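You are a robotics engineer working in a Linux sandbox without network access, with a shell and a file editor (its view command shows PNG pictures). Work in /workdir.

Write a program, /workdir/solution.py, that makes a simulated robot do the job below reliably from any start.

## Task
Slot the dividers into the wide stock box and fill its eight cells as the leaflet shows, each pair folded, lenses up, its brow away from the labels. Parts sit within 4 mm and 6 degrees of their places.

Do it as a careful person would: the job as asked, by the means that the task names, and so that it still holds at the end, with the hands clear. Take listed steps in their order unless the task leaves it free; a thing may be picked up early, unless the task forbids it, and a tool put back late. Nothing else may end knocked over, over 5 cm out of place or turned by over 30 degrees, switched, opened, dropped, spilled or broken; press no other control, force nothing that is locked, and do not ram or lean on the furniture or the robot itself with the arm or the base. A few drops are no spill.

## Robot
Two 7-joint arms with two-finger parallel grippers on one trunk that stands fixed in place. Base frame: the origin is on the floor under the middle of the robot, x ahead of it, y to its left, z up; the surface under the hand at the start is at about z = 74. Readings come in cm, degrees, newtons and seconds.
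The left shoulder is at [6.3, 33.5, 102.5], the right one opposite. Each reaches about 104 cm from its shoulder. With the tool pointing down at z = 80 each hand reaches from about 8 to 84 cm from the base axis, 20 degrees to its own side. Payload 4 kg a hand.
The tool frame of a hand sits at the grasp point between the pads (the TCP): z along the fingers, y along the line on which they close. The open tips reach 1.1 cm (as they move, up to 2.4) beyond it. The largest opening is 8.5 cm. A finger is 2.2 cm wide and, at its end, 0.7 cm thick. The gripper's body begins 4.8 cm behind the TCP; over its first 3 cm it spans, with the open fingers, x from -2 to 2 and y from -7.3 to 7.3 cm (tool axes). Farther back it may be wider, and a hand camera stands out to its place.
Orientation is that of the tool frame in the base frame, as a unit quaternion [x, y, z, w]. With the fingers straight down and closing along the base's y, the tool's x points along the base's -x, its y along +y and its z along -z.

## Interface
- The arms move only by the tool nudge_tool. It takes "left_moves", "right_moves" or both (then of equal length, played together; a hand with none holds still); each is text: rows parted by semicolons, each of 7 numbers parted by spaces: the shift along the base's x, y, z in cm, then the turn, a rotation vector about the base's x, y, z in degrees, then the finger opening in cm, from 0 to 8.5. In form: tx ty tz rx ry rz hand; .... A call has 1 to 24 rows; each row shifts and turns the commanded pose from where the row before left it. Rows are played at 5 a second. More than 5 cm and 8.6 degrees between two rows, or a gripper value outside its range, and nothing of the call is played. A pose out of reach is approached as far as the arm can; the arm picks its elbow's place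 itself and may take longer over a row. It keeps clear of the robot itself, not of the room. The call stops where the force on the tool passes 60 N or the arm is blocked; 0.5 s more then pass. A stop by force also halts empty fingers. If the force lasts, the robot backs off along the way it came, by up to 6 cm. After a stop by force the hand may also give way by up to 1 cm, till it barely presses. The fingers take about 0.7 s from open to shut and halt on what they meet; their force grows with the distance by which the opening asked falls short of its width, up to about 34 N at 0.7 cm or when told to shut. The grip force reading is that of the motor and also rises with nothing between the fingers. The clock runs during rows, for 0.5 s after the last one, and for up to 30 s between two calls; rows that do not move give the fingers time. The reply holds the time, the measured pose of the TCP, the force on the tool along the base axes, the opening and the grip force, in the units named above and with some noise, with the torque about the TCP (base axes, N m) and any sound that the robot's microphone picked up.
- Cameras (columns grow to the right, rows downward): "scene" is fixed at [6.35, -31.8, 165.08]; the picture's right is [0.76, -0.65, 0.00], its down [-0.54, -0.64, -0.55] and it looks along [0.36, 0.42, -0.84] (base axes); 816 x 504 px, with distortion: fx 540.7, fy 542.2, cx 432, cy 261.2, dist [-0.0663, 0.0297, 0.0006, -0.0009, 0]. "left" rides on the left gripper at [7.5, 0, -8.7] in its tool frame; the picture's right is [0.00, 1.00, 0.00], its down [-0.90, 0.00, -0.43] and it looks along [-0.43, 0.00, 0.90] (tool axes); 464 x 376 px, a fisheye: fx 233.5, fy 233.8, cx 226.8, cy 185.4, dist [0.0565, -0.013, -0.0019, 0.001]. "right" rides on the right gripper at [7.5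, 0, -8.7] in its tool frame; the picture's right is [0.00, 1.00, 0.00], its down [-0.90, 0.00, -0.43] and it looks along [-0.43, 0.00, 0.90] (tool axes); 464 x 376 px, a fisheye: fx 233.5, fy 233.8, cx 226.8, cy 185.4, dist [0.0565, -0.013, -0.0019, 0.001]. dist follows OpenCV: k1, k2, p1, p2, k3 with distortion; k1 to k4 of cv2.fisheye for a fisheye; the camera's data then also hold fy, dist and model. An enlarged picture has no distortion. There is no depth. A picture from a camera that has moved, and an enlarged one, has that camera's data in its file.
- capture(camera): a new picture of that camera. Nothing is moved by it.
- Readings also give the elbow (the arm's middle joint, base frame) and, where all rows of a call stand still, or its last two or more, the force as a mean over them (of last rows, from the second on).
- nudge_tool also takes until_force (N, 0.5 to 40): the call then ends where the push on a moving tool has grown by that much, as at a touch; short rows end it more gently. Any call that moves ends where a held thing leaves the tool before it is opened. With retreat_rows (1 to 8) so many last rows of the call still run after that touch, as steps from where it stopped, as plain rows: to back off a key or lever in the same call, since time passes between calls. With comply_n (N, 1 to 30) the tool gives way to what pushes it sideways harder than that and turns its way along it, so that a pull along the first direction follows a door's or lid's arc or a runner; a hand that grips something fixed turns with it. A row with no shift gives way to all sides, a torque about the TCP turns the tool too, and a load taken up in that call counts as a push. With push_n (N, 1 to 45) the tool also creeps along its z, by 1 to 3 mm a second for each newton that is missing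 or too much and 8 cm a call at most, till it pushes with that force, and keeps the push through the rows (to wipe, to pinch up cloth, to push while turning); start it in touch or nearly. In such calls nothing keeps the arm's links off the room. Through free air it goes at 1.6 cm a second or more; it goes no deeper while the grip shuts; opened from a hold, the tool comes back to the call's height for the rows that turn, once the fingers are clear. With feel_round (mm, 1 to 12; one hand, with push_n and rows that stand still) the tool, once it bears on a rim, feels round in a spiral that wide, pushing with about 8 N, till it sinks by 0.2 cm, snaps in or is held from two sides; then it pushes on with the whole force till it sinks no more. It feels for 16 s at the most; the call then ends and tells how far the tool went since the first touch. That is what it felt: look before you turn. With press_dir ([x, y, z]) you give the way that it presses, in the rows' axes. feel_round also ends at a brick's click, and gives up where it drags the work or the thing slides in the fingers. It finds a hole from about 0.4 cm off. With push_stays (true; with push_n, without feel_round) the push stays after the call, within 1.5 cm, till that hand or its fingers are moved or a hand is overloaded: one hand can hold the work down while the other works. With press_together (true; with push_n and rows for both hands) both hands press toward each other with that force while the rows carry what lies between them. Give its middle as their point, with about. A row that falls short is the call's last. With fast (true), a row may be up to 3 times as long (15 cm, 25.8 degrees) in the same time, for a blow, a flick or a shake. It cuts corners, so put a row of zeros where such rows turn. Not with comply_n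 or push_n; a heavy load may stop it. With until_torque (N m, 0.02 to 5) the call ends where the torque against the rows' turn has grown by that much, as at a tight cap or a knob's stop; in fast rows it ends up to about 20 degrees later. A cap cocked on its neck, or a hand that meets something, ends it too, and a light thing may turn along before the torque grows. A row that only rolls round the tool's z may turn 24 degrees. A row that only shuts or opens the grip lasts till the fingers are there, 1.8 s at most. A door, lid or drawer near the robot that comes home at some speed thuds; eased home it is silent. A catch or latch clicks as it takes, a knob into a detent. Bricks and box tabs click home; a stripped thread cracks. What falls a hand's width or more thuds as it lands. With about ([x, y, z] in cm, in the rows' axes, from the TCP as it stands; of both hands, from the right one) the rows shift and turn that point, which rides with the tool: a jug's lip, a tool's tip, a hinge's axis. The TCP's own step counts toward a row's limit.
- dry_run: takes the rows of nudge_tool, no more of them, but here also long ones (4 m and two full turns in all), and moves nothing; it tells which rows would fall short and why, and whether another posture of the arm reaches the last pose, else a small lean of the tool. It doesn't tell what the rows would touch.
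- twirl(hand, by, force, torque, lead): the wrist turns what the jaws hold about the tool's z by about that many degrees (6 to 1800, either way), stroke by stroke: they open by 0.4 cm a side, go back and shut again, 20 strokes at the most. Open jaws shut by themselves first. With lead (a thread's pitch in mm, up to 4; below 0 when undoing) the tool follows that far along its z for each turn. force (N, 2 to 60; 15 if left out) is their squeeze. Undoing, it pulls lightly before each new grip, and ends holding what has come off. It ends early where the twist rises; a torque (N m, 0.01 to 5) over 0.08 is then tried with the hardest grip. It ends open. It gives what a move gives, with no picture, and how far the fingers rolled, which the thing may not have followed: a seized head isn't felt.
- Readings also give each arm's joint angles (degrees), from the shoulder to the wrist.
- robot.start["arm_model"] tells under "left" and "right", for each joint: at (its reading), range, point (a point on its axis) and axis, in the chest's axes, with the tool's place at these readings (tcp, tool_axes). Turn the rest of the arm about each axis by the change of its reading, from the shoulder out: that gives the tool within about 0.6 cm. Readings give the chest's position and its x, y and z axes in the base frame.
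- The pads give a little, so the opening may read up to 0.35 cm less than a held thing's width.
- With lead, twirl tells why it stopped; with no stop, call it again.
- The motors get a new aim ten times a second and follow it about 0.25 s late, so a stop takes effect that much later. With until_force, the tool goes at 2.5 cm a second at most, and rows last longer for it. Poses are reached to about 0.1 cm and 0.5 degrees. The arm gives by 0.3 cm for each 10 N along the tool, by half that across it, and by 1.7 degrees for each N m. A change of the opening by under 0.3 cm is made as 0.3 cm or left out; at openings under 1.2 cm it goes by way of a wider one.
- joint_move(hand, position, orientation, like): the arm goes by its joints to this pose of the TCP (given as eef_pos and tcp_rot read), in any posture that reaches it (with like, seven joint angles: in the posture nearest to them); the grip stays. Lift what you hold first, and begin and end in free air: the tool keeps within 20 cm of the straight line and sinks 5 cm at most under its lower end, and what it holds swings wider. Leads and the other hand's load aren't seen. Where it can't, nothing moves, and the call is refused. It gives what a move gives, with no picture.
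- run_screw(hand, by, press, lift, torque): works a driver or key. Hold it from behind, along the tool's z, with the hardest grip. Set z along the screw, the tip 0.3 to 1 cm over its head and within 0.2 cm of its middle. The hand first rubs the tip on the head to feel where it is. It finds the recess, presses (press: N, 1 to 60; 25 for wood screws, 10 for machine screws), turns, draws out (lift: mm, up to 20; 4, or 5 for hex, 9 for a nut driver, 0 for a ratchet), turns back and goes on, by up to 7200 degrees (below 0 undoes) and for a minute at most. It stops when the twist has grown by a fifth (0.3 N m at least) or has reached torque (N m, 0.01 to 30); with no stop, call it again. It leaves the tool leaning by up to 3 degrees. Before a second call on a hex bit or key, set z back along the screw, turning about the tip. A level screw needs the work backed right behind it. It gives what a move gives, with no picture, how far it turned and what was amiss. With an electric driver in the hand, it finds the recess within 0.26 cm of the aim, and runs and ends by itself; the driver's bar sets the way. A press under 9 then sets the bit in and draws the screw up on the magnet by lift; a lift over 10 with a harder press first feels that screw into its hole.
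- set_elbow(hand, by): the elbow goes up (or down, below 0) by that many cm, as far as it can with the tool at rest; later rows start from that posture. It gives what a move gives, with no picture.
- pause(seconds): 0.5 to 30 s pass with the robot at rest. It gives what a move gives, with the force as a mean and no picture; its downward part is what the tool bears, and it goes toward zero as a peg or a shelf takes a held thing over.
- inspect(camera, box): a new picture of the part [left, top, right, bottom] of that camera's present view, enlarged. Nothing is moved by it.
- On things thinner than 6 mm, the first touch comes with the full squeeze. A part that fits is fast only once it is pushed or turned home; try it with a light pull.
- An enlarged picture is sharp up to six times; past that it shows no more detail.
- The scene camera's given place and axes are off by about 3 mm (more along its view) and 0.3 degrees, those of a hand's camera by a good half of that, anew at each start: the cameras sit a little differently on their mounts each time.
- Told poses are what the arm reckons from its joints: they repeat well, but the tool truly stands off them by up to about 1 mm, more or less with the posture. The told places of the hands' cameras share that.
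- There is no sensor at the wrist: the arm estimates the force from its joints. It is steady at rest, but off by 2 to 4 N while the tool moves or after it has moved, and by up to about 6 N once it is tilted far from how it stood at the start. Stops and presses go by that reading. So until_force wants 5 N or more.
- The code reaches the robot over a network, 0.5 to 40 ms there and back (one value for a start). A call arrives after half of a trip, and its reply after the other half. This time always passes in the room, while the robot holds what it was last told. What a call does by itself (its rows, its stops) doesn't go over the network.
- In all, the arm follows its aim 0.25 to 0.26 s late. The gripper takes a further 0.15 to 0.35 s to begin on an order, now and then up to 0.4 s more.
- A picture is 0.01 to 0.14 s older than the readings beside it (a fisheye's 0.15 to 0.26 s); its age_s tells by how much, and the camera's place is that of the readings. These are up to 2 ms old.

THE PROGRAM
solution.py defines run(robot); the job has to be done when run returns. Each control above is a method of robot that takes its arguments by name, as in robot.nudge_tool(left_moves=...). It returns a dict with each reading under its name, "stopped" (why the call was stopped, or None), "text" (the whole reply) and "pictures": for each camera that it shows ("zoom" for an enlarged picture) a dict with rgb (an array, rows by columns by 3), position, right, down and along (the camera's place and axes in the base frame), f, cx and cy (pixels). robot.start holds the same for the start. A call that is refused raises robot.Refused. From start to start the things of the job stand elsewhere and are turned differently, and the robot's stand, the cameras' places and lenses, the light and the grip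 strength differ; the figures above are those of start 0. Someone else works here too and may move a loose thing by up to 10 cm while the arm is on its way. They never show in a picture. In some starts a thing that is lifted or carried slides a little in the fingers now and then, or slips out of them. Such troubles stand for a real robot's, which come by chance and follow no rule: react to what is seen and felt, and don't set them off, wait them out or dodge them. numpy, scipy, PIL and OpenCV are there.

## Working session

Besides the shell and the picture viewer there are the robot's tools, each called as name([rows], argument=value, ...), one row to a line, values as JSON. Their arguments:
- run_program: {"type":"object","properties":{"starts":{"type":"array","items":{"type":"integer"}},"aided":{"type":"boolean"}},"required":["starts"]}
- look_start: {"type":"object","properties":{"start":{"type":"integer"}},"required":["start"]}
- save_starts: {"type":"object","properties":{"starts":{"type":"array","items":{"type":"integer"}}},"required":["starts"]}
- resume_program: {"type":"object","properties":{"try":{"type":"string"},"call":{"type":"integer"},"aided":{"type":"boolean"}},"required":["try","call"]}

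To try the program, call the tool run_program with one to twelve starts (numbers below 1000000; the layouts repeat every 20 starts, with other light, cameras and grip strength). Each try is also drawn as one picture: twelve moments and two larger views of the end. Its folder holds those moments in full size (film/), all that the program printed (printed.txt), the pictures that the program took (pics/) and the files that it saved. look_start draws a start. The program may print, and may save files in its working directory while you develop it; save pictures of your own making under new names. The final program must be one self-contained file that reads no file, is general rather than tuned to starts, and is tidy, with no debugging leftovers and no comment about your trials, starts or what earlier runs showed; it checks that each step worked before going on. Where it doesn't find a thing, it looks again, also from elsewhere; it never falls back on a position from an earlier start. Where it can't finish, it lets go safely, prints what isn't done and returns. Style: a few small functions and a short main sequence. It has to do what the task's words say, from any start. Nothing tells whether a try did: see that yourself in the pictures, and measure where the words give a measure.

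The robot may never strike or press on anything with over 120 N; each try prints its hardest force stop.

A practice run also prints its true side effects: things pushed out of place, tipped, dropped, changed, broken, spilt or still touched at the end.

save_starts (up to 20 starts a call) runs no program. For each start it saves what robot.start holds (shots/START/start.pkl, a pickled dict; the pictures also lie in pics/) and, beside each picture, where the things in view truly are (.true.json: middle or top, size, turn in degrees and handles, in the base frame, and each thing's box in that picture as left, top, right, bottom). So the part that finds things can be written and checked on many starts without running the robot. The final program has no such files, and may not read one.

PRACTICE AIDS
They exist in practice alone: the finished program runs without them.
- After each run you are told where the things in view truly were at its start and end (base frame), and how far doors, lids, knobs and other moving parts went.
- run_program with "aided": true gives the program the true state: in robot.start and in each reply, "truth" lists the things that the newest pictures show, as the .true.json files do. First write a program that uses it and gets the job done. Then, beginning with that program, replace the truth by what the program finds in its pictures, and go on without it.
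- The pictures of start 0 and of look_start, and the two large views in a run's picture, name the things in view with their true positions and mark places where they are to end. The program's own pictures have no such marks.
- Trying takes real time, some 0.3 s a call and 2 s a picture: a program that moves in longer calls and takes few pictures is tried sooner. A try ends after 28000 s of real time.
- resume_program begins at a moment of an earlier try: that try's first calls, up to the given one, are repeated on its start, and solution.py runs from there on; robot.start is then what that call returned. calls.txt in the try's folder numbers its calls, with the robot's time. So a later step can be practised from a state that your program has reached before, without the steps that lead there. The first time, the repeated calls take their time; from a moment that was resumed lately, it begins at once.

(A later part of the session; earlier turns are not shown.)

```bash
cd /workdir; ls; ls runs | tail -15; cat runs/037_start178/out.txt | tail -40
```

```text
dev
pics
runs
shots
solution.py
src
start0
034_start172
035_start168
036_start160
036_start162
036_start167
037_start161
037_start163
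037_start164
037_start171
037_start173
037_start175
037_start176
037_start178
037_start180
037_start182
  24.6 box [40.58 8.82 77.99] -0.0 [0.08 0.12 -0.41 -0.04]
  28.2 calibrated [40.62 8.73 78.24] 0.1 [0.12 0.03 -0.16 0.09]
  36.6 calibrated [40.62 8.85 78.21] -0.0 [0.12 0.15 -0.19 -0.00]
  36.6 == brown divider left call 16
  58.0 survey 10
  68.5     ends [0.00 0.05 0.00 0.29] True
  68.5   divider at [2.62 -38.64 0.70] yaw -0.1 pitch -0.0 from rough [-1.68 -0.04 0.00] err [-0.13 0.01 0.11] true top 79.1 tilt 0 box 
  68.5   plan right yaw 0 grasp [-0.21 0.00 0.39]
 104.9   divider at [0.22 14.93 1.10] yaw 0.0 pitch -0.0 from rough [0.00 0.01 -0.03] err [-0.25 -0.01 0.03] true top 79.5 tilt 0 box 
 104.9     ends [0.02 -0.00 0.03 0.00] True
 104.9 == brown divider middle call 68
 110.7     ends [0.00 0.05 0.00 0.00] True
 110.7   divider at [2.44 -41.93 0.70] yaw -0.3 pitch -0.0 from rough [-1.38 0.05 0.09] err [-0.14 0.03 0.03] true top 79.1 tilt 0 box 
 110.7   plan right yaw 0 grasp [-0.21 0.00 0.39]
 117.1     stop call 78 right [42.98, -33.22, 87.23] F [0.7, -0.4, -1.3] w 0.0 row 5 (right hand): the held thing left the tool; the commanded pose is now the measured one
 117.1 middle brown divider: the right hand was stopped on its way
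 127.6     ends [0.01 1.53 0.01 1.53] False
 127.6   divider at [2.46 -42.16 2.23] yaw -0.8 pitch -0.0 from rough [0.07 -0.04 1.56] err [-0.22 2.17 -2.34] true top 76.4 tilt 90 box 
 134.5 middle brown divider: the fingers did not close on it
 144.1     ends [0.01 1.49 0.01 1.49] False
 144.1   divider at [2.43 -42.23 2.19] yaw -0.2 pitch -0.0 from rough [-0.01 -0.08 1.52] err [-0.12 2.20 -2.29] true top 76.4 tilt 90 box 
 151.2 middle brown divider: the fingers did not close on it
 160.5     ends [0.01 1.50 0.01 1.50] False
 160.5   divider at [2.37 -42.14 2.19] yaw -0.2 pitch -0.0 from rough [-0.01 -0.03 1.57] err [-0.12 2.15 -2.34] true top 76.4 tilt 90 box 
 167.4 middle brown divider: the fingers did not close on it
 176.9     ends [0.01 1.69 0.01 1.69] False
 176.9   divider at [2.35 -42.15 2.38] yaw -0.0 pitch -0.0 from rough [-0.00 -0.03 1.72] err [-0.12 2.15 -2.49] true top 76.4 tilt 90 box 
 183.3 middle brown divider: the fingers did not close on it
 192.8     ends [0.01 1.35 0.01 1.35] False
 192.8   divider at [2.39 -42.22 2.04] yaw -0.3 pitch -0.0 from rough [0.01 -0.10 1.44] err [-0.15 2.23 -2.21] true top 76.4 tilt 90 box 
 199.6 middle brown divider: the fingers did not close on it
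 209.1     ends [0.01 1.59 0.01 1.59] False
 209.1   divider at [8.14 -42.19 2.28] yaw -0.3 pitch -0.0 from rough [5.69 -0.02 1.66] err [-5.82 2.15 -2.44] true top 76.4 tilt 90 box 
 215.9 middle brown divider: the fingers did not close on it
 220.7 The box is not finished: the middle brown divider is not in its place.
 224.0 real 404 cpu 12 calls 161 pics 42 elbow 31
```

```bash
cd /workdir; wc -l src/*; cat src/d_steps.py
```

```text
  125 src/a_geometry.py
  382 src/b_vision.py
  277 src/c_robot.py
  424 src/d_steps.py
 1208 total

# ---------------------------------------------------------------- the dividers

ATTEMPTS = 7
FINGERTIP, TOP_OF_FACE = frame(z=-2.4), frame(0, DIVIDER_HEIGHT / 2, -0.15, roll=-90)
# A divider's pose in its rack, the hand that fits it, which way round that faces along it, and its grasp.
Spare = namedtuple('Spare', 'kind rack hand facing grasp')


def next_spare(bench, kind):
    """The rough pose of the divider of this kind that stands nearest to the box."""
    if not bench.spares.get(kind):
        bench.survey()
        for sort in DIVIDER_LENGTH:
            missing = sum(seat[0] == sort and seat not in bench.seated for seat in SEATS)
            found = search_dividers(bench.views, bench.box, sort)[:missing]
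            bench.spares[sort] = sorted(found, key=lambda T: norm(difference(bench.box, T)[:2]))
    if not bench.spares[kind]:
        raise Failed('none is to be seen')
    return bench.spares[kind].pop(0)


def plan_divider(bench, kind, T, seat):
    """How to bring the divider at T to its seat, with the fingers clear of the crossing dividers."""
    options = []
    shifts = (0, -3, 3, -6, -8) if kind == 'brown' else (-2.2, 2.7, -6, 6, -9)
    for hand, yaw, shift, pitch in product(bench.hands, (0, 180), shifts, (15, 5, 25, 35)):
        facing, grasp = frame(yaw=yaw), frame(shift, 0, -2, pitch=-pitch) @ DOWN @ FINGERTIP
        poses = [up(place @ facing @ grasp, height) for place in (T, seat) for height in (0, LIFT)]
        cost = abs(shift) + abs(pitch - 15) / 8 + max(abs(hand.posture(P).twist) for P in poses) / 40
        options.append((cost + (hand is not bench.hand) + 4 * bench.strain(hand, *poses), hand, facing, grasp))
    hand, facing, grasp = cheapest(options, 'no hand reaches both it and its place')
    return Spare(kind, locate_divider(bench, kind, T @ facing, hand) @ facing, hand, facing, grasp)


def stands_at(T, place, length, rise=0.65):
    """Whether both ends of a divider are where they would be in this place."""
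    _, y, z = apply(inv(place) @ T, [[-length / 2, 0, 0], [length / 2, 0, 0]]).T
    return abs(y).max() < 0.45 and -1.2 < z.min() and z.max() < rise


def locate_divider(bench, kind, T, hand):
    """The pose of the divider near T, from one view beside it and one straight over it."""
    length, inside, y = DIVIDER_LENGTH[kind], in_box(bench.box, T), (inv(bench.box) @ T)[1, 3]
    open_side = -bench.box[:3, 0] if kind == 'white' else bench.box[:3, 1] * (-1 if inside and y < -5 else 1)
    side, hands, slack = np.sign(T[:3, 1] @ open_side), None if inside else [hand], 0.6 if inside else 1.1
    sharp = apply(T, [(x * length, 0, z) for x in np.linspace(-0.55, 0.55, 12) for z in (1, -2)])
    for aside, height in ((10, 20), (8, 19), (12, 23)):
        with suppress(Failed):
            beside = bench.look(T @ frame(0 if inside else length / 2), side * aside, height, hands, sharp)
            over = bench.look(T, 0, height, hands)
            upright = sight_plane(over, T, length, -slack, slack)
            top = bench.box[2, 3] + DIVIDER_HEIGHT - (BOX_DEPTH if inside else RIM_OVER_BOARD)
            level = divider_in_planes(T, length, [upright, (0, 0, 1, -top)])
            slant = sight_plane(beside, level, length, *sorted([0.6 * side, -2 * side]), 0.05 if inside else 0.5)
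            found = divider_in_planes(T, length, [upright, slant])
            if inside:
                return found
            if -1.5 < found[2, 3] - top < 2.5 and not in_box(bench.box, found):
                shift = divider_shift(beside, over, found, length)
                return (level if stands_at(found, level, length, 0.95) else found) @ frame(shift)
    raise Failed('it does not stand where it was')


def take_divider(bench, hand, T, grasp, size=0.3):
    """Lifts the divider where it is this thick and returns the grasp as it came about."""
    tool = T @ grasp
    bench.travel(hand, DIVIDER_OPENING + size - 0.3, up(tool, 7), up(tool, 3))
    if hand.feel(up(tool, 2.8), tool) > 1.25:
        raise Failed('the fingers did not come down beside it')
    hand.take(size / 3, size + 0.3)
    hand.move(up(hand.source, LIFT), step=2)
    return grasp @ offset(difference(tool, hand.source) * [1, 0, 1, 0, 1, 0])  # the pads centre and square it


def insert_divider(bench, kind, place, facing, grasp):
    """Wiggles one end in first, leans it on its wall and wiggles the other end in; tells whether it entered."""
    hand, tilt, shift = bench.hand, np.degrees(1.7 / DIVIDER_LENGTH[kind]), (grasp @ inv(FINGERTIP))[0, 3]
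    low = -np.sign(shift if abs(shift) > 1 else facing[0, 0])
    short = 0.4 if place in ('left', 'right') else -0.2  # next to a wall the fingers need the room over the rim
    hand.move(up(bench.box @ SEATS[kind, place] @ facing @ grasp, LIFT - 0.4))
    bench.aim(apply(bench.box, RIM[:, :3]))
    foot = bench.box @ SEATS[kind, place] @ facing @ frame(z=-DIVIDER_HEIGHT)
    entry = np.array([(-0.3, 4.2, tilt), (-0.25, 3.7, tilt), (0.3, 3.2, tilt), (0.3, 2.6, tilt / 2.5), (0.25, 2.1, 0)])
    wiggled = zip(np.vstack([np.linspace(a, b, 8) for a, b in zip(entry, entry[1:])]), cycle((0, 0.25, 0, -0.25)))
    steps = [((-0.3, 6.5, tilt), 0), *wiggled, ((0.15, 1.9, 0), 0), ((0.15, short, 0), 0)]
    way = [foot @ frame(low * x, y, z, pitch=low * pitch) @ frame(z=DIVIDER_HEIGHT) @ grasp for (x, z, pitch), y in steps]
    hand.move(way[0])
    return hand.feel(*way) + short < (2.5 if kind == 'brown' else 1.35) and hand.width > 0.1


def press_divider(bench, kind, T, seat):
    """Presses a divider that hangs in its seat down with shut fingers, where it stands highest."""
    x, options = np.clip(-6 * pitch_of(inv(seat) @ T), -9, 9) * DIVIDER_LENGTH[kind] / 24, []
    for hand, yaw, pitch in product(bench.hands, (0, 180), (5, 20, 35)):
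        tool = seat @ frame(x, 0, np.sin(np.radians(pitch)) - 0.2, yaw, -pitch) @ DOWN @ FINGERTIP
        options.append((pitch / 30 + (hand is not bench.hand) + bench.strain(hand, tool, up(tool, LIFT)), hand, tool))
    hand, tool = cheapest(options, 'no hand can press it down')
    bench.travel(hand, 0, up(tool, LIFT), up(tool, 4.5))
    hand.feel(up(tool, 4.3), tool, force=15)


def find_fallen(bench, kind):
    """The pose of the upper face of a divider that lies flat, measured from straight above it, and that view."""
    bench.survey()
    for score, T in sorted((search_face(view, bench.box, kind) for view in bench.views), key=lambda f: -f[0])[:3]:
        if score > 0.7:
            view = bench.look(frame(*T[:3, 3], yaw_of(bench.box)), height=24)
            score, T = fit_face(view, kind, T)
            if score > 0.88:
                return T, view
    raise Failed('it is not to be seen')


def plan_handover(bench, spare, T, view):
    """A hand and its grasp by the edges of a fallen divider, where to hold it out, and the other hand's grasp."""
    options, pairs = [], view.ground(np.vstack([outline(view, colour) for colour in ROWS]), T[2, 3])
    roll = np.degrees(np.clip(T[2, 1], -0.25, 0.25) - T[2, 1])
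    for hand, shift, flip in product(bench.hands, (-9, -6, -3, 3, 6, 9), (0, 180)):
        edges = frame(shift, roll=roll) @ frame(z=-0.8 - abs(roll) / 30, yaw=flip) @ DOWN @ frame(z=-TIP)
        cost = effort(bench, hand, T @ edges) + np.sum(distances(T @ edges, pairs) < 0.2) / 20 - shift * T[2, 0] / 2
        cost += np.random.default_rng().uniform(0, 1)
        if hand is spare.hand:
            across = bench.box @ frame(0, 7 * hand.side, 0.3, yaw_of(inv(bench.box) @ T))
            options.append((cost + 20 + effort(bench, hand, across @ edges), hand, edges, across, None))
            continue
        for x, yaw, pitch, turn in product((0, 8), (0, 40, -40), (0, 20), (0, 180)):
            shown = bench.box @ frame(x, 0, 19, yaw, pitch) @ frame(yaw=90 + 90 * hand.side, roll=45)
            faces = TOP_OF_FACE @ frame(yaw=turn) @ spare.grasp
            if abs(faces[0, 3] - shift) > 5:
                strain = effort(bench, hand, shown @ edges) + effort(bench, spare.hand, shown @ faces)
                options.append((cost + strain, hand, edges, shown, faces))
    return cheapest(options, 'no hand can take it where it lies')


def rack_again(bench, spare):
    """One hand holds a fallen divider out for the other to put back; one out of its reach is laid on the box first."""
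    T, view = find_fallen(bench, spare.kind)
    helper, edges, shown, faces = plan_handover(bench, spare, T, view)
    edges = take_divider(bench, helper, T, edges, DIVIDER_HEIGHT)
    if faces is None:
        helper.source = shown @ edges
    else:
        helper.move(up(helper.pose, 6), shown @ edges)
        bench.hand_over(spare.hand, shown @ faces, spare.rack @ spare.facing @ spare.grasp)
    bench.hand.put_back()


def find_divider(bench, spare, seat, inserted):
    """The pose of a divider that has been handled: in its seat, in its rack, or back there after a fall."""
    for rough in (*((seat, spare.rack) if inserted else (spare.rack, seat)), None):
        if rough is None:
            rack_again(bench, spare)
        with suppress(Failed):
            rough = spare.rack if rough is None else rough
            return locate_divider(bench, spare.kind, rough @ spare.facing, spare.hand) @ spare.facing
    raise Failed('it is not back in its rack')


def slot_divider(bench, kind, place):
    """Brings a divider to its seat and measures that it stands there."""
    spare, inserted, presses, length = None, False, 0, DIVIDER_LENGTH[kind]
    for _ in range(ATTEMPTS):
        try:
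            if spare is None:
                spare = plan_divider(bench, kind, next_spare(bench, kind), bench.box @ SEATS[kind, place])
                T = spare.rack
            else:
                T = find_divider(bench, spare, bench.box @ SEATS[kind, place], inserted)
            seat = bench.box @ SEATS[kind, place]
            if stands_at(T, seat, length):
                return bench.seated.append((kind, place))
            if stands_at(T, seat, length, rise=2.85) and (presses := presses + 1) % 3:
                press_divider(bench, kind, T, seat)
                continue
            inserted = False
            grasp = take_divider(bench, spare.hand, T @ spare.facing, spare.grasp)
            if not (inserted := insert_divider(bench, kind, place, spare.facing, grasp)):
                spare.hand.source = spare.rack @ spare.facing @ grasp
                raise Failed('it did not go down')
            spare.hand.let_go()
        except Failed as failure:
            print(f'{place} {kind} divider: {failure}')
            bench.recover()
    raise Failed(f'the {place} {kind} divider is not in its place')


# ---------------------------------------------------------------- the glasses

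TIP, DEPTH, JAW, CARRY = 2.05, 1.0, PAIR_OPENING / 2, 4.8
# Pad, rib, links and body with camera, in the tool's axes: x from, x to, |y| from, |y| to, and z of the front face.
GRIPPER = np.array([(-1.1, 1.1, JAW, JAW + 0.75, TIP), (-0.75, 0.75, JAW, JAW + 1, TIP - 0.6),
                    (-2, 2, JAW, JAW + 3, TIP - 4.9), (-4.5, 10, -4.5, 4.5, -6.8)])
CORNERS = np.array([(x, y * side, part[4]) for part in GRIPPER[2:] for x in part[:2] for y in part[2:4] for side in (1, -1)] +
                   [(x, y, -31) for x in (-5, 5) for y in (-5, 5)])


def distances(tool, points):
    """How far each point stays from the gripper as it comes in along its fingers to this pose."""
    x, y, z = apply(inv(tool), points).T[:, :, None]
    sides = GRIPPER[:, 0] - x, x - GRIPPER[:, 1], GRIPPER[:, 2] - abs(y), abs(y) - GRIPPER[:, 3], z - GRIPPER[:, 4]
    return np.max(sides, axis=0).min(1)


def crowding(bench, tool):
    """A cost for tilting the tool and for coming near the table, the cells' walls or the leaflet behind the racks."""
    tool = inv(bench.box) @ tool
    x, y, z = apply(tool, CORNERS).T
    walls = WALLS[norm(WALLS - tool[:3, 3], axis=1) < 13]
    room = min(distances(tool, walls).min(initial=1) - 0.15, z.min() + RIM_OVER_BOARD - 0.5)
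    leaflet = np.minimum(x - 26 - z / 2, (30 - abs(y)) / 2).max().clip(0, 5)
    return np.degrees(np.arccos(min(1, -tool[2, 2]))) / 20 + shortage(room) + leaflet / 2


def shortage(room):
    return 8 * max(0.15 - room, 0) + 60 * max(-0.15 - room, 0)


def effort(bench, hand, tool):
    """A cost for the arm's posture at this pose of the tool, on its way there, and lifted."""
    strain = bench.strain(hand, tool, tool @ frame(z=-7), up(tool, LIFT))
    return 1.5 * strain + abs(hand.posture(tool).twist) / 150 + 0.15 * (hand is not bench.hand)


def pair_grasps(T, kind):
    """Costs and ways to take one lens between the nose gap and the outer rim, leaning away from the end of the cell."""
    lying = 15 * round(pitch_of(T) / 15)
    flat, upright = np.cos(np.radians(lying)), np.sin(np.radians(lying))
    for side, x, lean, pitch, flip in product((1, -1), (0, 0.5, -0.4), (7.5, 3, -12), range(-60, 61, 15), (0, 180)):
        depth = 0.55 + abs(lean + 3) / 23 - 0.9 * abs(np.sin(np.radians(pitch)) * flat)
        lens = frame(x - 1.3 + 0.6 * upright, 3.4 * side, 0.45, roll=lean * side)
        grasp = lens @ frame(pitch=pitch - lying) @ frame(yaw=flip) @ DOWN @ frame(z=depth - TIP)
        room = (distances(grasp, WIRES[kind][:, :3]) - WIRES[kind][:, 3]).min()
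        unusual = 0.6 * (x != 0) + 3 * max(-x * upright, 0) + (lean != 7.5) + 2 * (side < 0)
        yield shortage(room + 0.15) + unusual, grasp


def resting_places(bench, name, T):
    """Costs and places for a pair that cannot go to its cell in one grasp: on a freed spot, or righted in place."""
    balls, spine = WIRES[name[1]], np.outer(np.linspace(-5, 5, 5), [0, 1, 0])
    others = [bench.seen[other] if other in bench.seen else next(sightings(bench, other), bench.box)
              for other in CELLS if other != name]
    taken = cKDTree(np.vstack([apply(S, spine) for S in others]))
    spots = [(frame(*S[:3, 3], yaw_of(bench.box) + yaw), abs(yaw) / 180)
             for S in bench.spots.values() if abs(pitch_of(S)) < 10 for yaw in range(-135, 181, 45)]
    if abs(pitch_of(T)) > 35 and not in_box(bench.box, T):
        ground = (apply(T, balls[:, :3])[:, 2] - balls[:, 3]).min()
        spots += [(frame(*T[:2, 3], ground + PAIR_HEIGHT, yaw_of(T) + yaw), 1) for yaw in (0, 180)]
    pitches = (0, 25 * np.sign(pitch_of(T))) if abs(pitch_of(T)) < 135 else (90, -90, 105)
    for (spot, cost), pitch in product(spots, pitches):
        lying = frame(pitch=pitch) @ RESTING
        place = up(spot @ lying, (balls[:, 3] - apply(lying, balls[:, :3])[:, 2]).max() - PAIR_HEIGHT)
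        if taken.query(apply(place, spine))[0].min() > 6.5:
            yield cost + 0.5 * (pitch != 0) + norm(difference(T, place)[:3]) / 50, place


def plan_pair(bench, name, T, view, tried):
    """A hand, a grasp and a resting place for a pair; the place is None where it can go straight to its cell."""
    border = np.vstack([outline(view, colour) for colour in ROWS])
    others = view.ground(border[wire_gaps(view, border, T, WIRES[name[1]])[3] > 0.6], T[2, 3] + 0.4)
    others = others[norm(others - T[:3, 3], axis=1) < 12]
    picks = []
    for cost, grasp in pair_grasps(T, name[1]):
        cost += crowding(bench, T @ grasp) + min(np.sum(distances(T @ grasp, others) < 0.2) / 5, 4)
        cost += sum(norm(difference(grasp, old) / [1, 1, 1, 20, 20, 500]) < 0.3 for old in tried)
        picks += [(cost + effort(bench, hand, T @ grasp), hand, grasp) for hand in bench.hands if cost < 12]
    picks = sorted((pick for pick in picks if pick[0] < np.inf), key=lambda pick: pick[0])

    def options(picks, places):
        for (cost, hand, grasp), (extra, place) in product(picks, places):
            tool = (bench.box @ CELLS[name] if place is None else place) @ grasp
            if (cost := cost + effort(bench, hand, tool)) < np.inf and (crowded := crowding(bench, tool)) < 4:
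                yield cost + extra + crowded, hand, grasp, place
    return cheapest(list(options(picks, [(0, None)])) or options(picks[:40], resting_places(bench, name, T)),
                    'no hand can take it where it lies')


def sightings(bench, name):
    """Where the survey shows a pair like this one, the clearest first."""
    found = [search_pair(view, name, bench.box[2, 3] - RIM_OVER_BOARD + PAIR_HEIGHT) for view in bench.views]
    while (best := best_of(found))[0] > 0.3:
        yield best[1]
        found = [(score, T) for score, T in found if score and norm(difference(T, best[1])[:3]) > 4]


def places_to_look(bench, name):
    if name in bench.seen:
        yield bench.seen.pop(name)
    yield from sightings(bench, name)
    bench.survey()
    yield from sightings(bench, name)


def locate_pair(bench, name):
    """The pose of a pair, measured from straight above it, and that view."""
    for T in places_to_look(bench, name):
        for height in (21, 20, 19):
            with suppress(Failed):
                view = bench.look(frame(*T[:3, 3], yaw_of(bench.box)), height=height)
                score, found = search_pair(view, name, T[2, 3], T)
                if score < 0.4:
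                    break
                moved, T = norm(found[:3, 3] - T[:3, 3]), found
                if moved < 1.5 and score > 0.65:
                    bench.seen[name] = T
                    return T, view
    raise Failed('it is not to be seen')


def range_pair(bench, name, T, view):
    """The pose of a pair with more views from aside, since one view tells its height poorly."""
    spot = frame(*T[:3, 3], yaw_of(bench.box))
    views = [view, bench.look(spot, -10 * np.sign((inv(bench.box) @ T)[1, 3]), 19)]
    if abs(T[2, 2]) < 0.8:
        views.append(bench.look(spot @ frame(-10), height=20))
    starts = [frame(*unit(T[:3, 3] - view.eye) * farther) @ T for farther in (0, 1.5)]
    score, found = best_of(fit_pair(views, name, start, [1.5, 1.5, 1.5, 5, 4, 5], 1.2) for start in starts)
    if score < 0.35:
        raise Failed('it has moved')
    return found


def confirm_pair(hand, name, T):
    """The pose of a pair from close by; it has to be where it was seen from above."""
    score, found = fit_pair([hand.view()], name, T, [0.3, 0.3, 0.25, 2, 4, 3], 0.6)
    if score < 0.28 or norm(difference(T, found)[:3]) > 0.8:
        raise Failed('it has moved')
    return found


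def take_pair(bench, hand, name, ranged, grasp):
    """Lifts the pair and returns how far toward its brow the close view is likely to misplace it."""
    bench.travel(hand, PAIR_OPENING, ranged @ grasp @ frame(z=-7), ranged @ grasp @ frame(z=-2.8))
    T = confirm_pair(hand, name, ranged)
    if hand.feel(T @ grasp @ frame(z=-2.6), T @ grasp) > 0.4:
        raise Failed('the fingers did not come down beside its lens')
    confirm_pair(hand, name, T)
    hand.take(4.3, 5.5)
    hand.move(up(hand.pose, bench.box[2, 3] + CARRY - T[2, 3]), step=2)
    return np.clip(difference(ranged, T)[0] / 2, -0.12, 0.12)


def held_grasps(view, hand, name, grasp):
    """The grasp as the camera shows it, and the same with the pair's sag between the pads partly left uncorrected."""
    pads = frame(z=TIP - DEPTH)
    starts = [hand.pose @ pads @ frame(pitch=sag) @ inv(grasp @ pads) for sag in (0, 20, -20, 45, -45)]
    score, T = best_of(fit_pair([view], name, T, [0.5, 0.3, 0.5, 5, 15, 5], 0.7) for T in starts)
    actual = inv(T) @ hand.pose if score > 0.4 else grasp
    sag = difference(grasp, actual)[4]
    return [actual @ pads @ frame(pitch=-sag * share) @ inv(pads) for share in (0, 0.5, 1)]


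def set_pair_down(bench, name, grasp, place, bias):
    """Lowers the held pair by touch into its cell, or onto a resting place."""
    hand = bench.hand
    for _ in range(3):
        target = bench.box @ CELLS[name] if place is None else place
        over = up(target @ grasp, bench.box[2, 3] + CARRY - target[2, 3])
        hand.move(up(hand.pose, max(0, over[2, 3] - hand.pose[2, 3])), over)
        grasps = held_grasps(bench.aim(), hand, name, grasp)
        target = bench.box @ CELLS[name] if place is None else place
        tools = [(6 * abs(x), target @ frame(x + bias) @ actual) for x in np.arange(-3, 4) * 0.12 for actual in grasps]
        tool, = cheapest([(cost + crowding(bench, T), T) for cost, T in tools], 'the fingers find no room')
        hand.move(up(tool, 5.5))
        if hand.feel(up(tool, 5.3), tool) < (0.7 if place is None else 1.4):
            bench.seen[name] = target
            return hand.let_go()
    raise Failed('it did not go down')


def is_home(T, cell, slack):
    x, y, z, roll, pitch, yaw = difference(cell, T)
    return norm([x, y]) < slack and abs(yaw) < 13 * slack and abs(z) < 0.9 and norm([roll, pitch]) < 7


def fill_cell(bench, name):
    """Brings a pair to its cell until it is measured to lie there; tells whether it does."""
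    tried = []
    for attempt in range(ATTEMPTS):
        try:
            T, view = locate_pair(bench, name)
            if is_home(T, bench.box @ CELLS[name], 0.28 + 0.015 * attempt if attempt else 0.37):
                return True
            T = range_pair(bench, name, T, view)
            hand, grasp, place = plan_pair(bench, name, T, view, tried)
            tried.append(grasp)
            if not in_box(bench.box, T):
                bench.spots.setdefault(name, T)
            bias = take_pair(bench, hand, name, T, grasp)
            set_pair_down(bench, name, grasp, place, bias)
            tried.pop()
        except Failed as failure:
            print(f'{" ".join(name)}: {failure}')
            bench.recover()
    return False


# ---------------------------------------------------------------- the job

def do_job(bench):
    bench.find_box()
    for hand in bench.hands:
        bench.calibrate(hand)
    for kind, place in SEATS:
        slot_divider(bench, kind, place)
    for kind in COLUMNS:
        for name in [(colour, kind) for colour in ROWS if not fill_cell(bench, (colour, kind))]:
            fill_cell(bench, name)
    missing = [' '.join(name) for name in CELLS if not fill_cell(bench, name)]
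    if missing:
        raise Failed('not in their cells: ' + ', '.join(missing))


def run(robot):
    bench = Bench(robot)
    try:
        do_job(bench)
        print('Done: all dividers and all pairs are in their places.')
    except (Failed, robot.Refused) as failure:
        print(f'The box is not finished: {failure}.')
    with suppress(Failed, robot.Refused):
        bench.hand.put_back()
        if bench.box is not None:
            bench.park(bench.hand)
```

```bash
cd /workdir; cat src/c_robot.py
```

```text
# ---------------------------------------------------------------- moving

WIDE, PAIR_OPENING, DIVIDER_OPENING, LIFT = 8.5, 5.7, 1.4, 7.8
CAMERA, LINKS, WRIST = frame(7.5, 0, -8.7), (42.1, 31.4), 31
# The wrist's distance and bearing from the shoulder, the upper arm's lean, the wrist's bend and the tool's twist.
Posture = namedtuple('Posture', 'stretch bearing lean bend twist')


def cheapest(options, complaint):
    """The rest of the option that begins with the lowest cost."""
    cost, *rest = min(options, key=lambda option: option[0], default=[np.inf])
    if cost == np.inf:
        raise Failed(complaint)
    return rest


class Hand:
    """An arm with its gripper and its camera."""

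    def __init__(self, robot, name):
        self.robot, self.name, self.side = robot, name, 1 if name == 'left' else -1
        self.shoulder, self.opening, self.source = np.array([6.3, 33.5 * self.side, 102.5]), WIDE, None
        self.read(robot.start)
        camera = np.eye(4)
        camera[:3] = np.transpose([robot.start['pictures'][name][k] for k in ('right', 'down', 'along', 'position')])
        self.mount = inv(self.pose) @ camera

    def read(self, reply):
        self.pose = frame(*reply[self.name + '_eef_pos'])
        self.pose[:3, :3] = Rotation.from_quat(reply[self.name + '_tcp_rot']).as_matrix()
        self.width, self.joints, self.elbow = (reply[f'{self.name}_{k}'] for k in ('gripper_width', 'joint angles', 'elbow'))

    def view(self, sharp=None):
        """What the camera sees, with enlargements worked in round the points that have to be sharp."""
        picture = self.robot.capture(camera=self.name)['pictures'][self.name]
        view = View(picture, self.pose, self.mount, self.width, 1 if sharp is None else 3)
        for part in () if sharp is None else view.parts(sharp):
            view.sharpen(part, self.robot.inspect(camera=self.name, box=part.tolist())['pictures']['zoom'])
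        return view

    def posture(self, T):
        """How the arm stands with its tool at T and its elbow up."""
        x, y, z = apply(T, [0, 0, -WRIST]) - self.shoulder
        stretch, bearing = norm([x, y, z]), np.degrees(np.arctan2(y, x))
        slope = np.degrees(np.arcsin(z / stretch))
        upper, fore = (np.degrees(np.arccos(np.clip((stretch ** 2 + a * a - b * b) / (2 * stretch * a), -1, 1)))
                       for a, b in (LINKS, LINKS[::-1]))
        ahead, aside, above = T[:3, 2] @ frame(yaw=bearing, pitch=fore - slope)[:3, :3]
        bend = np.degrees(np.arccos(ahead)) * (1 if -above > 0.5 * abs(aside) else -1)
        return Posture(stretch, bearing, 90 - slope - upper, bend, (yaw_of(T @ DOWN) - bearing + 180) % 360 - 180)

    def strain(self, T):
        """0 for an easy pose, and 1 at the end of the reach, at the other shoulder or short of where a joint flips."""
        stretch, _, lean, bend, twist = self.posture(T)
        room = norm((apply(T, [0, 0, -WRIST]) - self.shoulder * [1, -1, 1])[:2])
        return max(0, (stretch - 70.8) / 2, (28.5 - stretch) / 2, (13 - lean) / 4, (18 - bend) / 9, (bend - 106) / 6,
                   (abs(twist) - 140) / 22, (15 - room) / 2)

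    def swing(self, T):
        """Goes to T by the joints, into the posture with the elbow up and the wrist unwound."""
        arm = self.posture(T)
        like = np.array([-arm.bearing * self.side, arm.lean, 0, 90, 0, arm.bend, -arm.twist * self.side])
        with suppress(self.robot.Refused):
            self.read(self.robot.joint_move(hand=self.name, position=T[:3, 3].tolist(), like=like.tolist(),
                                            orientation=Rotation.from_matrix(T[:3, :3]).as_quat().tolist()))

    def straighten(self):
        """Brings the arm back to that posture where it has drifted."""
        if min(self.joints[1], self.joints[5]) < 0:
            high = frame(*self.pose[:2, 3], TABLE + 26, yaw_of(self.pose @ DOWN), -10) @ DOWN
            high[0, 3] = max(high[0, 3], 48)
            self.go(up(self.pose, high[2, 3] - self.pose[2, 3]))
            self.swing(high)
        elif abs((self.elbow - self.shoulder) @ frame(yaw=self.posture(self.pose).bearing)[:3, 1]) > 10:
            self.read(self.robot.set_elbow(hand=self.name, by=20))

    def rows(self, A, B, step):
        """Rows from A to B that go round the shoulder and turn the tool the way that the wrist allows."""
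        start, end = self.posture(A), self.posture(B)
        spin = np.radians([0, 0, end.bearing + end.twist - start.bearing - start.twist])
        rest = (Rotation.from_matrix(B[:3, :3] @ A[:3, :3].T) * Rotation.from_rotvec(-spin)).as_rotvec()
        for n in count(int(np.degrees(norm(spin) + norm(rest)) / 8) + 2):
            places = np.linspace(A[:3, 3], B[:3, 3], n) - self.shoulder
            radius = norm(places[:, :2], axis=1, keepdims=True)
            places[:, :2] *= np.maximum(min(radius[0, 0], radius[-1, 0], 42) / radius, 1)
            shifts = np.diff(places, axis=0)
            if norm(shifts, axis=1).max() < step:
                break
        turns = [Rotation.from_rotvec(rest * t) * Rotation.from_rotvec(spin * t) for t in np.linspace(0, 1, n)]
        return [[*shift, *(b * a.inv()).as_rotvec(degrees=True)] for shift, a, b in zip(shifts, turns, turns[1:])]

    def play(self, rows, **limits):
        for i in range(0, len(rows), 24):
            text = '; '.join(' '.join(f'{v:.4f}' for v in (*row, self.opening)) for row in rows[i:i + 24])
            reply = self.robot.nudge_tool(**{self.name + '_moves': text}, **limits)
            self.read(reply)
            if reply['stopped']:
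                return False
        return True

    def go(self, *poses, step=4.0, **limits):
        """Moves through these poses and tells whether it came to the last one without a stop."""
        rows = [row for A, B in zip((self.pose, *poses), poses) for row in self.rows(A, B, step)]
        return self.play(rows, **limits) and norm(self.pose[:3, 3] - poses[-1][:3, 3]) < 0.5

    def move(self, *poses, step=4.0):
        """Moves through free air and comes to rest."""
        if not self.go(*poses, poses[-1], step=step):
            raise Failed(f'the {self.name} hand was stopped on its way')

    def feel(self, *poses, force=7):
        """Goes down through these poses till it bears on something; returns the height that is left."""
        for _ in range(3):
            before = self.pose[2, 3]
            if self.go(*poses, step=0.8, until_force=force) or before - self.pose[2, 3] < 0.15:
                break
            poses = [T for T in poses if T[2, 3] < self.pose[2, 3] + 0.05] or poses[-1:]
            if self.pose[2, 3] - poses[-1][2, 3] < 0.5:
                break
        return self.pose[2, 3] - poses[-1][2, 3]

    def grip(self, opening):
        self.opening = opening
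        self.play([[0] * 6] * 3)

    def take(self, narrowest, widest):
        opening = self.opening
        self.grip(0)
        if not narrowest < self.width < widest:
            self.grip(opening)
            raise Failed('the fingers did not close on it')
        self.source = self.pose

    def let_go(self):
        """Opens just enough and backs out along the fingers."""
        self.source = None
        if not self.opening:
            self.grip(max(self.width + 0.55, DIVIDER_OPENING))
        if self.pose[2, 3] < TABLE + LIFT + 2:
            back = self.pose @ frame(z=-4)
            self.go(back, up(back, 4), step=2)

    def put_back(self):
        """Returns what the fingers still hold to where it was taken, or else sets it down where it is, and lets go."""
        if self.source is not None:
            self.grip(0)
            if self.width > 0.1:
                over = up(self.source, LIFT)
                if not self.go(up(self.pose, max(0, over[2, 3] - self.pose[2, 3])), over):
                    self.source = up(self.pose, self.source[2, 3] - self.pose[2, 3])
                wiggle = zip(np.linspace(1.6, 0.5, 11), cycle((0, 0.2, 0, -0.2)))
                self.feel(*(up(self.source, z) @ frame(y=y) for z, y in wiggle), self.source)
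        self.let_go()


class Bench:
    """The two hands, of which one works at a time, and what they have seen."""

    def __init__(self, robot):
        self.hands = [Hand(robot, 'right'), Hand(robot, 'left')]
        self.hand, self.box, self.seated, self.views = self.hands[0], None, [], []
        self.seen, self.spares, self.spots, self.support = {}, {}, {}, 1

    def strain(self, hand, *poses):
        """A hand's highest strain at these poses; infinite out of reach, off the table or where the other one waits."""
        worst = 0
        for T in poses:
            tip, arm = hand.side * apply(inv(self.box) @ T, [[0, 0, 0], [0, 0, -45]])[:, 1]
            worst = max(worst, hand.strain(T), tip < -22.5, (arm - 46) / 5)
        return worst if worst < 1 else np.inf

    def rise(self, hand, height):
        if hand.pose[2, 3] < height - 2:
            hand.move(up(hand.pose, height - hand.pose[2, 3]), step=2)

    def park(self, hand):
        self.rise(hand, self.box[2, 3] + 8)
        y, z = apply(self.box, [40 - self.box[0, 3], 42 * hand.side, 14])[1:]
        hand.move(up(hand.pose, max(0, z - hand.pose[2, 3])), frame(40, y, z + 2) @ DOWN)

    def travel(self, hand, opening, *poses, height=8.0):
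        """Goes up to this height over the rim, across to the first pose and on through the others."""
        if hand is not self.hand:
            self.park(self.hand)
            self.hand = hand
        height += self.box[2, 3]
        self.rise(hand, height)
        hand.straighten()
        hand.opening = opening
        hand.move(*(up(T, height - T[2, 3]) for T in (hand.pose, poses[0]) if T[2, 3] < height - 0.5), *poses)

    def hand_over(self, taker, tool, source):
        """The other hand takes the thin thing held out to it; whichever hand is left empty backs out and parks."""
        giver, taker.opening = self.hand, 3
        with suppress(Failed):
            taker.move(tool @ frame(z=-9), tool @ frame(z=-3))
            taker.go(tool, step=0.8, until_force=7)
            taker.take(0.1, 0.6)
            self.hand, taker.source, giver.source = taker, source, None
        empty = giver if self.hand is taker else taker
        empty.grip(PAIR_OPENING)
        empty.move(empty.pose @ frame(z=-8))
        self.park(empty)

    def look(self, T, aside=0.0, height=21.0, hands=None, sharp=None):
        """A view from above T, heading along its x; the camera leans where the arm would not reach otherwise."""
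        options = []
        for hand, lean, roll in product(hands or self.hands, (0, 15, -15, 30, -30, 45), (0, 15, -15)):
            eye = frame(*T[:3, 3], yaw_of(T)) @ frame(-height * np.tan(np.radians(lean)), aside, height)
            tool = eye @ frame(roll=roll - np.degrees(aside / height)) @ frame(pitch=-14 - lean) @ DOWN @ inv(CAMERA)
            cost = abs(lean) + 0.8 * abs(roll) + 10 * (hand is not self.hand) + 14 * self.strain(hand, tool)
            options.append((cost, hand, tool))
        hand, tool = cheapest(options, 'no hand can look there')
        self.travel(hand, WIDE, tool)
        return self.glance(sharp)

    def glance(self, sharp=None):
        """A view from where the working hand is; over the box it also updates the box's pose."""
        view, self.support = self.hand.view(sharp), 1
        x, y, z = apply(inv(self.box), view.eye)
        if abs(x) < 16 and abs(y) < 15.7 and z > 13:
            tops = np.vstack([RIM, *(TOPS[seat] for seat in self.seated)])
            self.support, T = fit_box(view, self.box, tops)
            if self.support < 0.9 and abs(x) < 10 and abs(y) < 9 and z > 18:
                self.support, T = best_of([(self.support + 0.05, T), search_box(view, self.box, tops)])
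            if self.support > 0.8:
                self.box = T
        return view

    def aim(self, sharp=None):
        """A glance before something is lowered, which must not go into a box that has moved away."""
        view = self.glance(sharp)
        if self.support < 0.55:
            raise Failed('the box is not where it was')
        return view

    def recover(self):
        """Frees the hand after a step that failed, and finds the box again."""
        self.hand.put_back()
        for x, y in ((0, 0), (5, -6), (5, 6), (-4, 0)):
            with suppress(Failed):
                self.look(self.box @ frame(x, y), height=24)
                if self.support > 0.8:
                    return
        raise Failed('the box is not to be seen')

    def find_box(self):
        for x, y, z in ((43, 17, 104), (50, 17, 110), (43, 32, 110)):
            for hand in self.hands:
                hand.swing(frame(x, y * hand.side, z, pitch=-12) @ DOWN)
                hand.grip(WIDE)
            around = frame(x, 0, TABLE + RIM_OVER_TABLE)
            support, T = best_of(search_box(hand.view(), around, RIM) for hand in self.hands)
            if support > 0.8:
                self.box = T
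                return self.park(self.hands[1])
        raise Failed('the box is not to be seen')

    def calibrate(self, hand):
        """Finds how a camera sits on its hand, with the box's floor as the ground for the finger pads."""
        for x in (9, 7, 11):
            view = self.look(self.box @ frame(x, 4 * hand.side), height=20, hands=[hand])
            hand.mount = inv(hand.pose) @ camera_from_pads(view, hand.pose)
            support, T = search_box(self.look(self.box @ frame(x - 7), height=22, hands=[hand]), self.box, RIM)
            if support > 0.75:
                self.box = T
                return
        raise Failed(f'the {hand.name} camera does not confirm the box')

    def survey(self):
        """Looks over the whole table, each time from other places."""
        shift = np.random.default_rng().uniform(-4, 4, 2) if self.views else (0, 0)
        self.views = []
        for y, x in ((28, 2), (42, 2), (42, 16), (28, 16), (0, 16), (0, 2), (-28, 2), (-28, 16), (-42, 16), (-42, 2)):
            with suppress(Failed):
                self.views.append(self.look(self.box @ frame(x + shift[0], y + shift[1] * (abs(y) < 40)), height=24))
```

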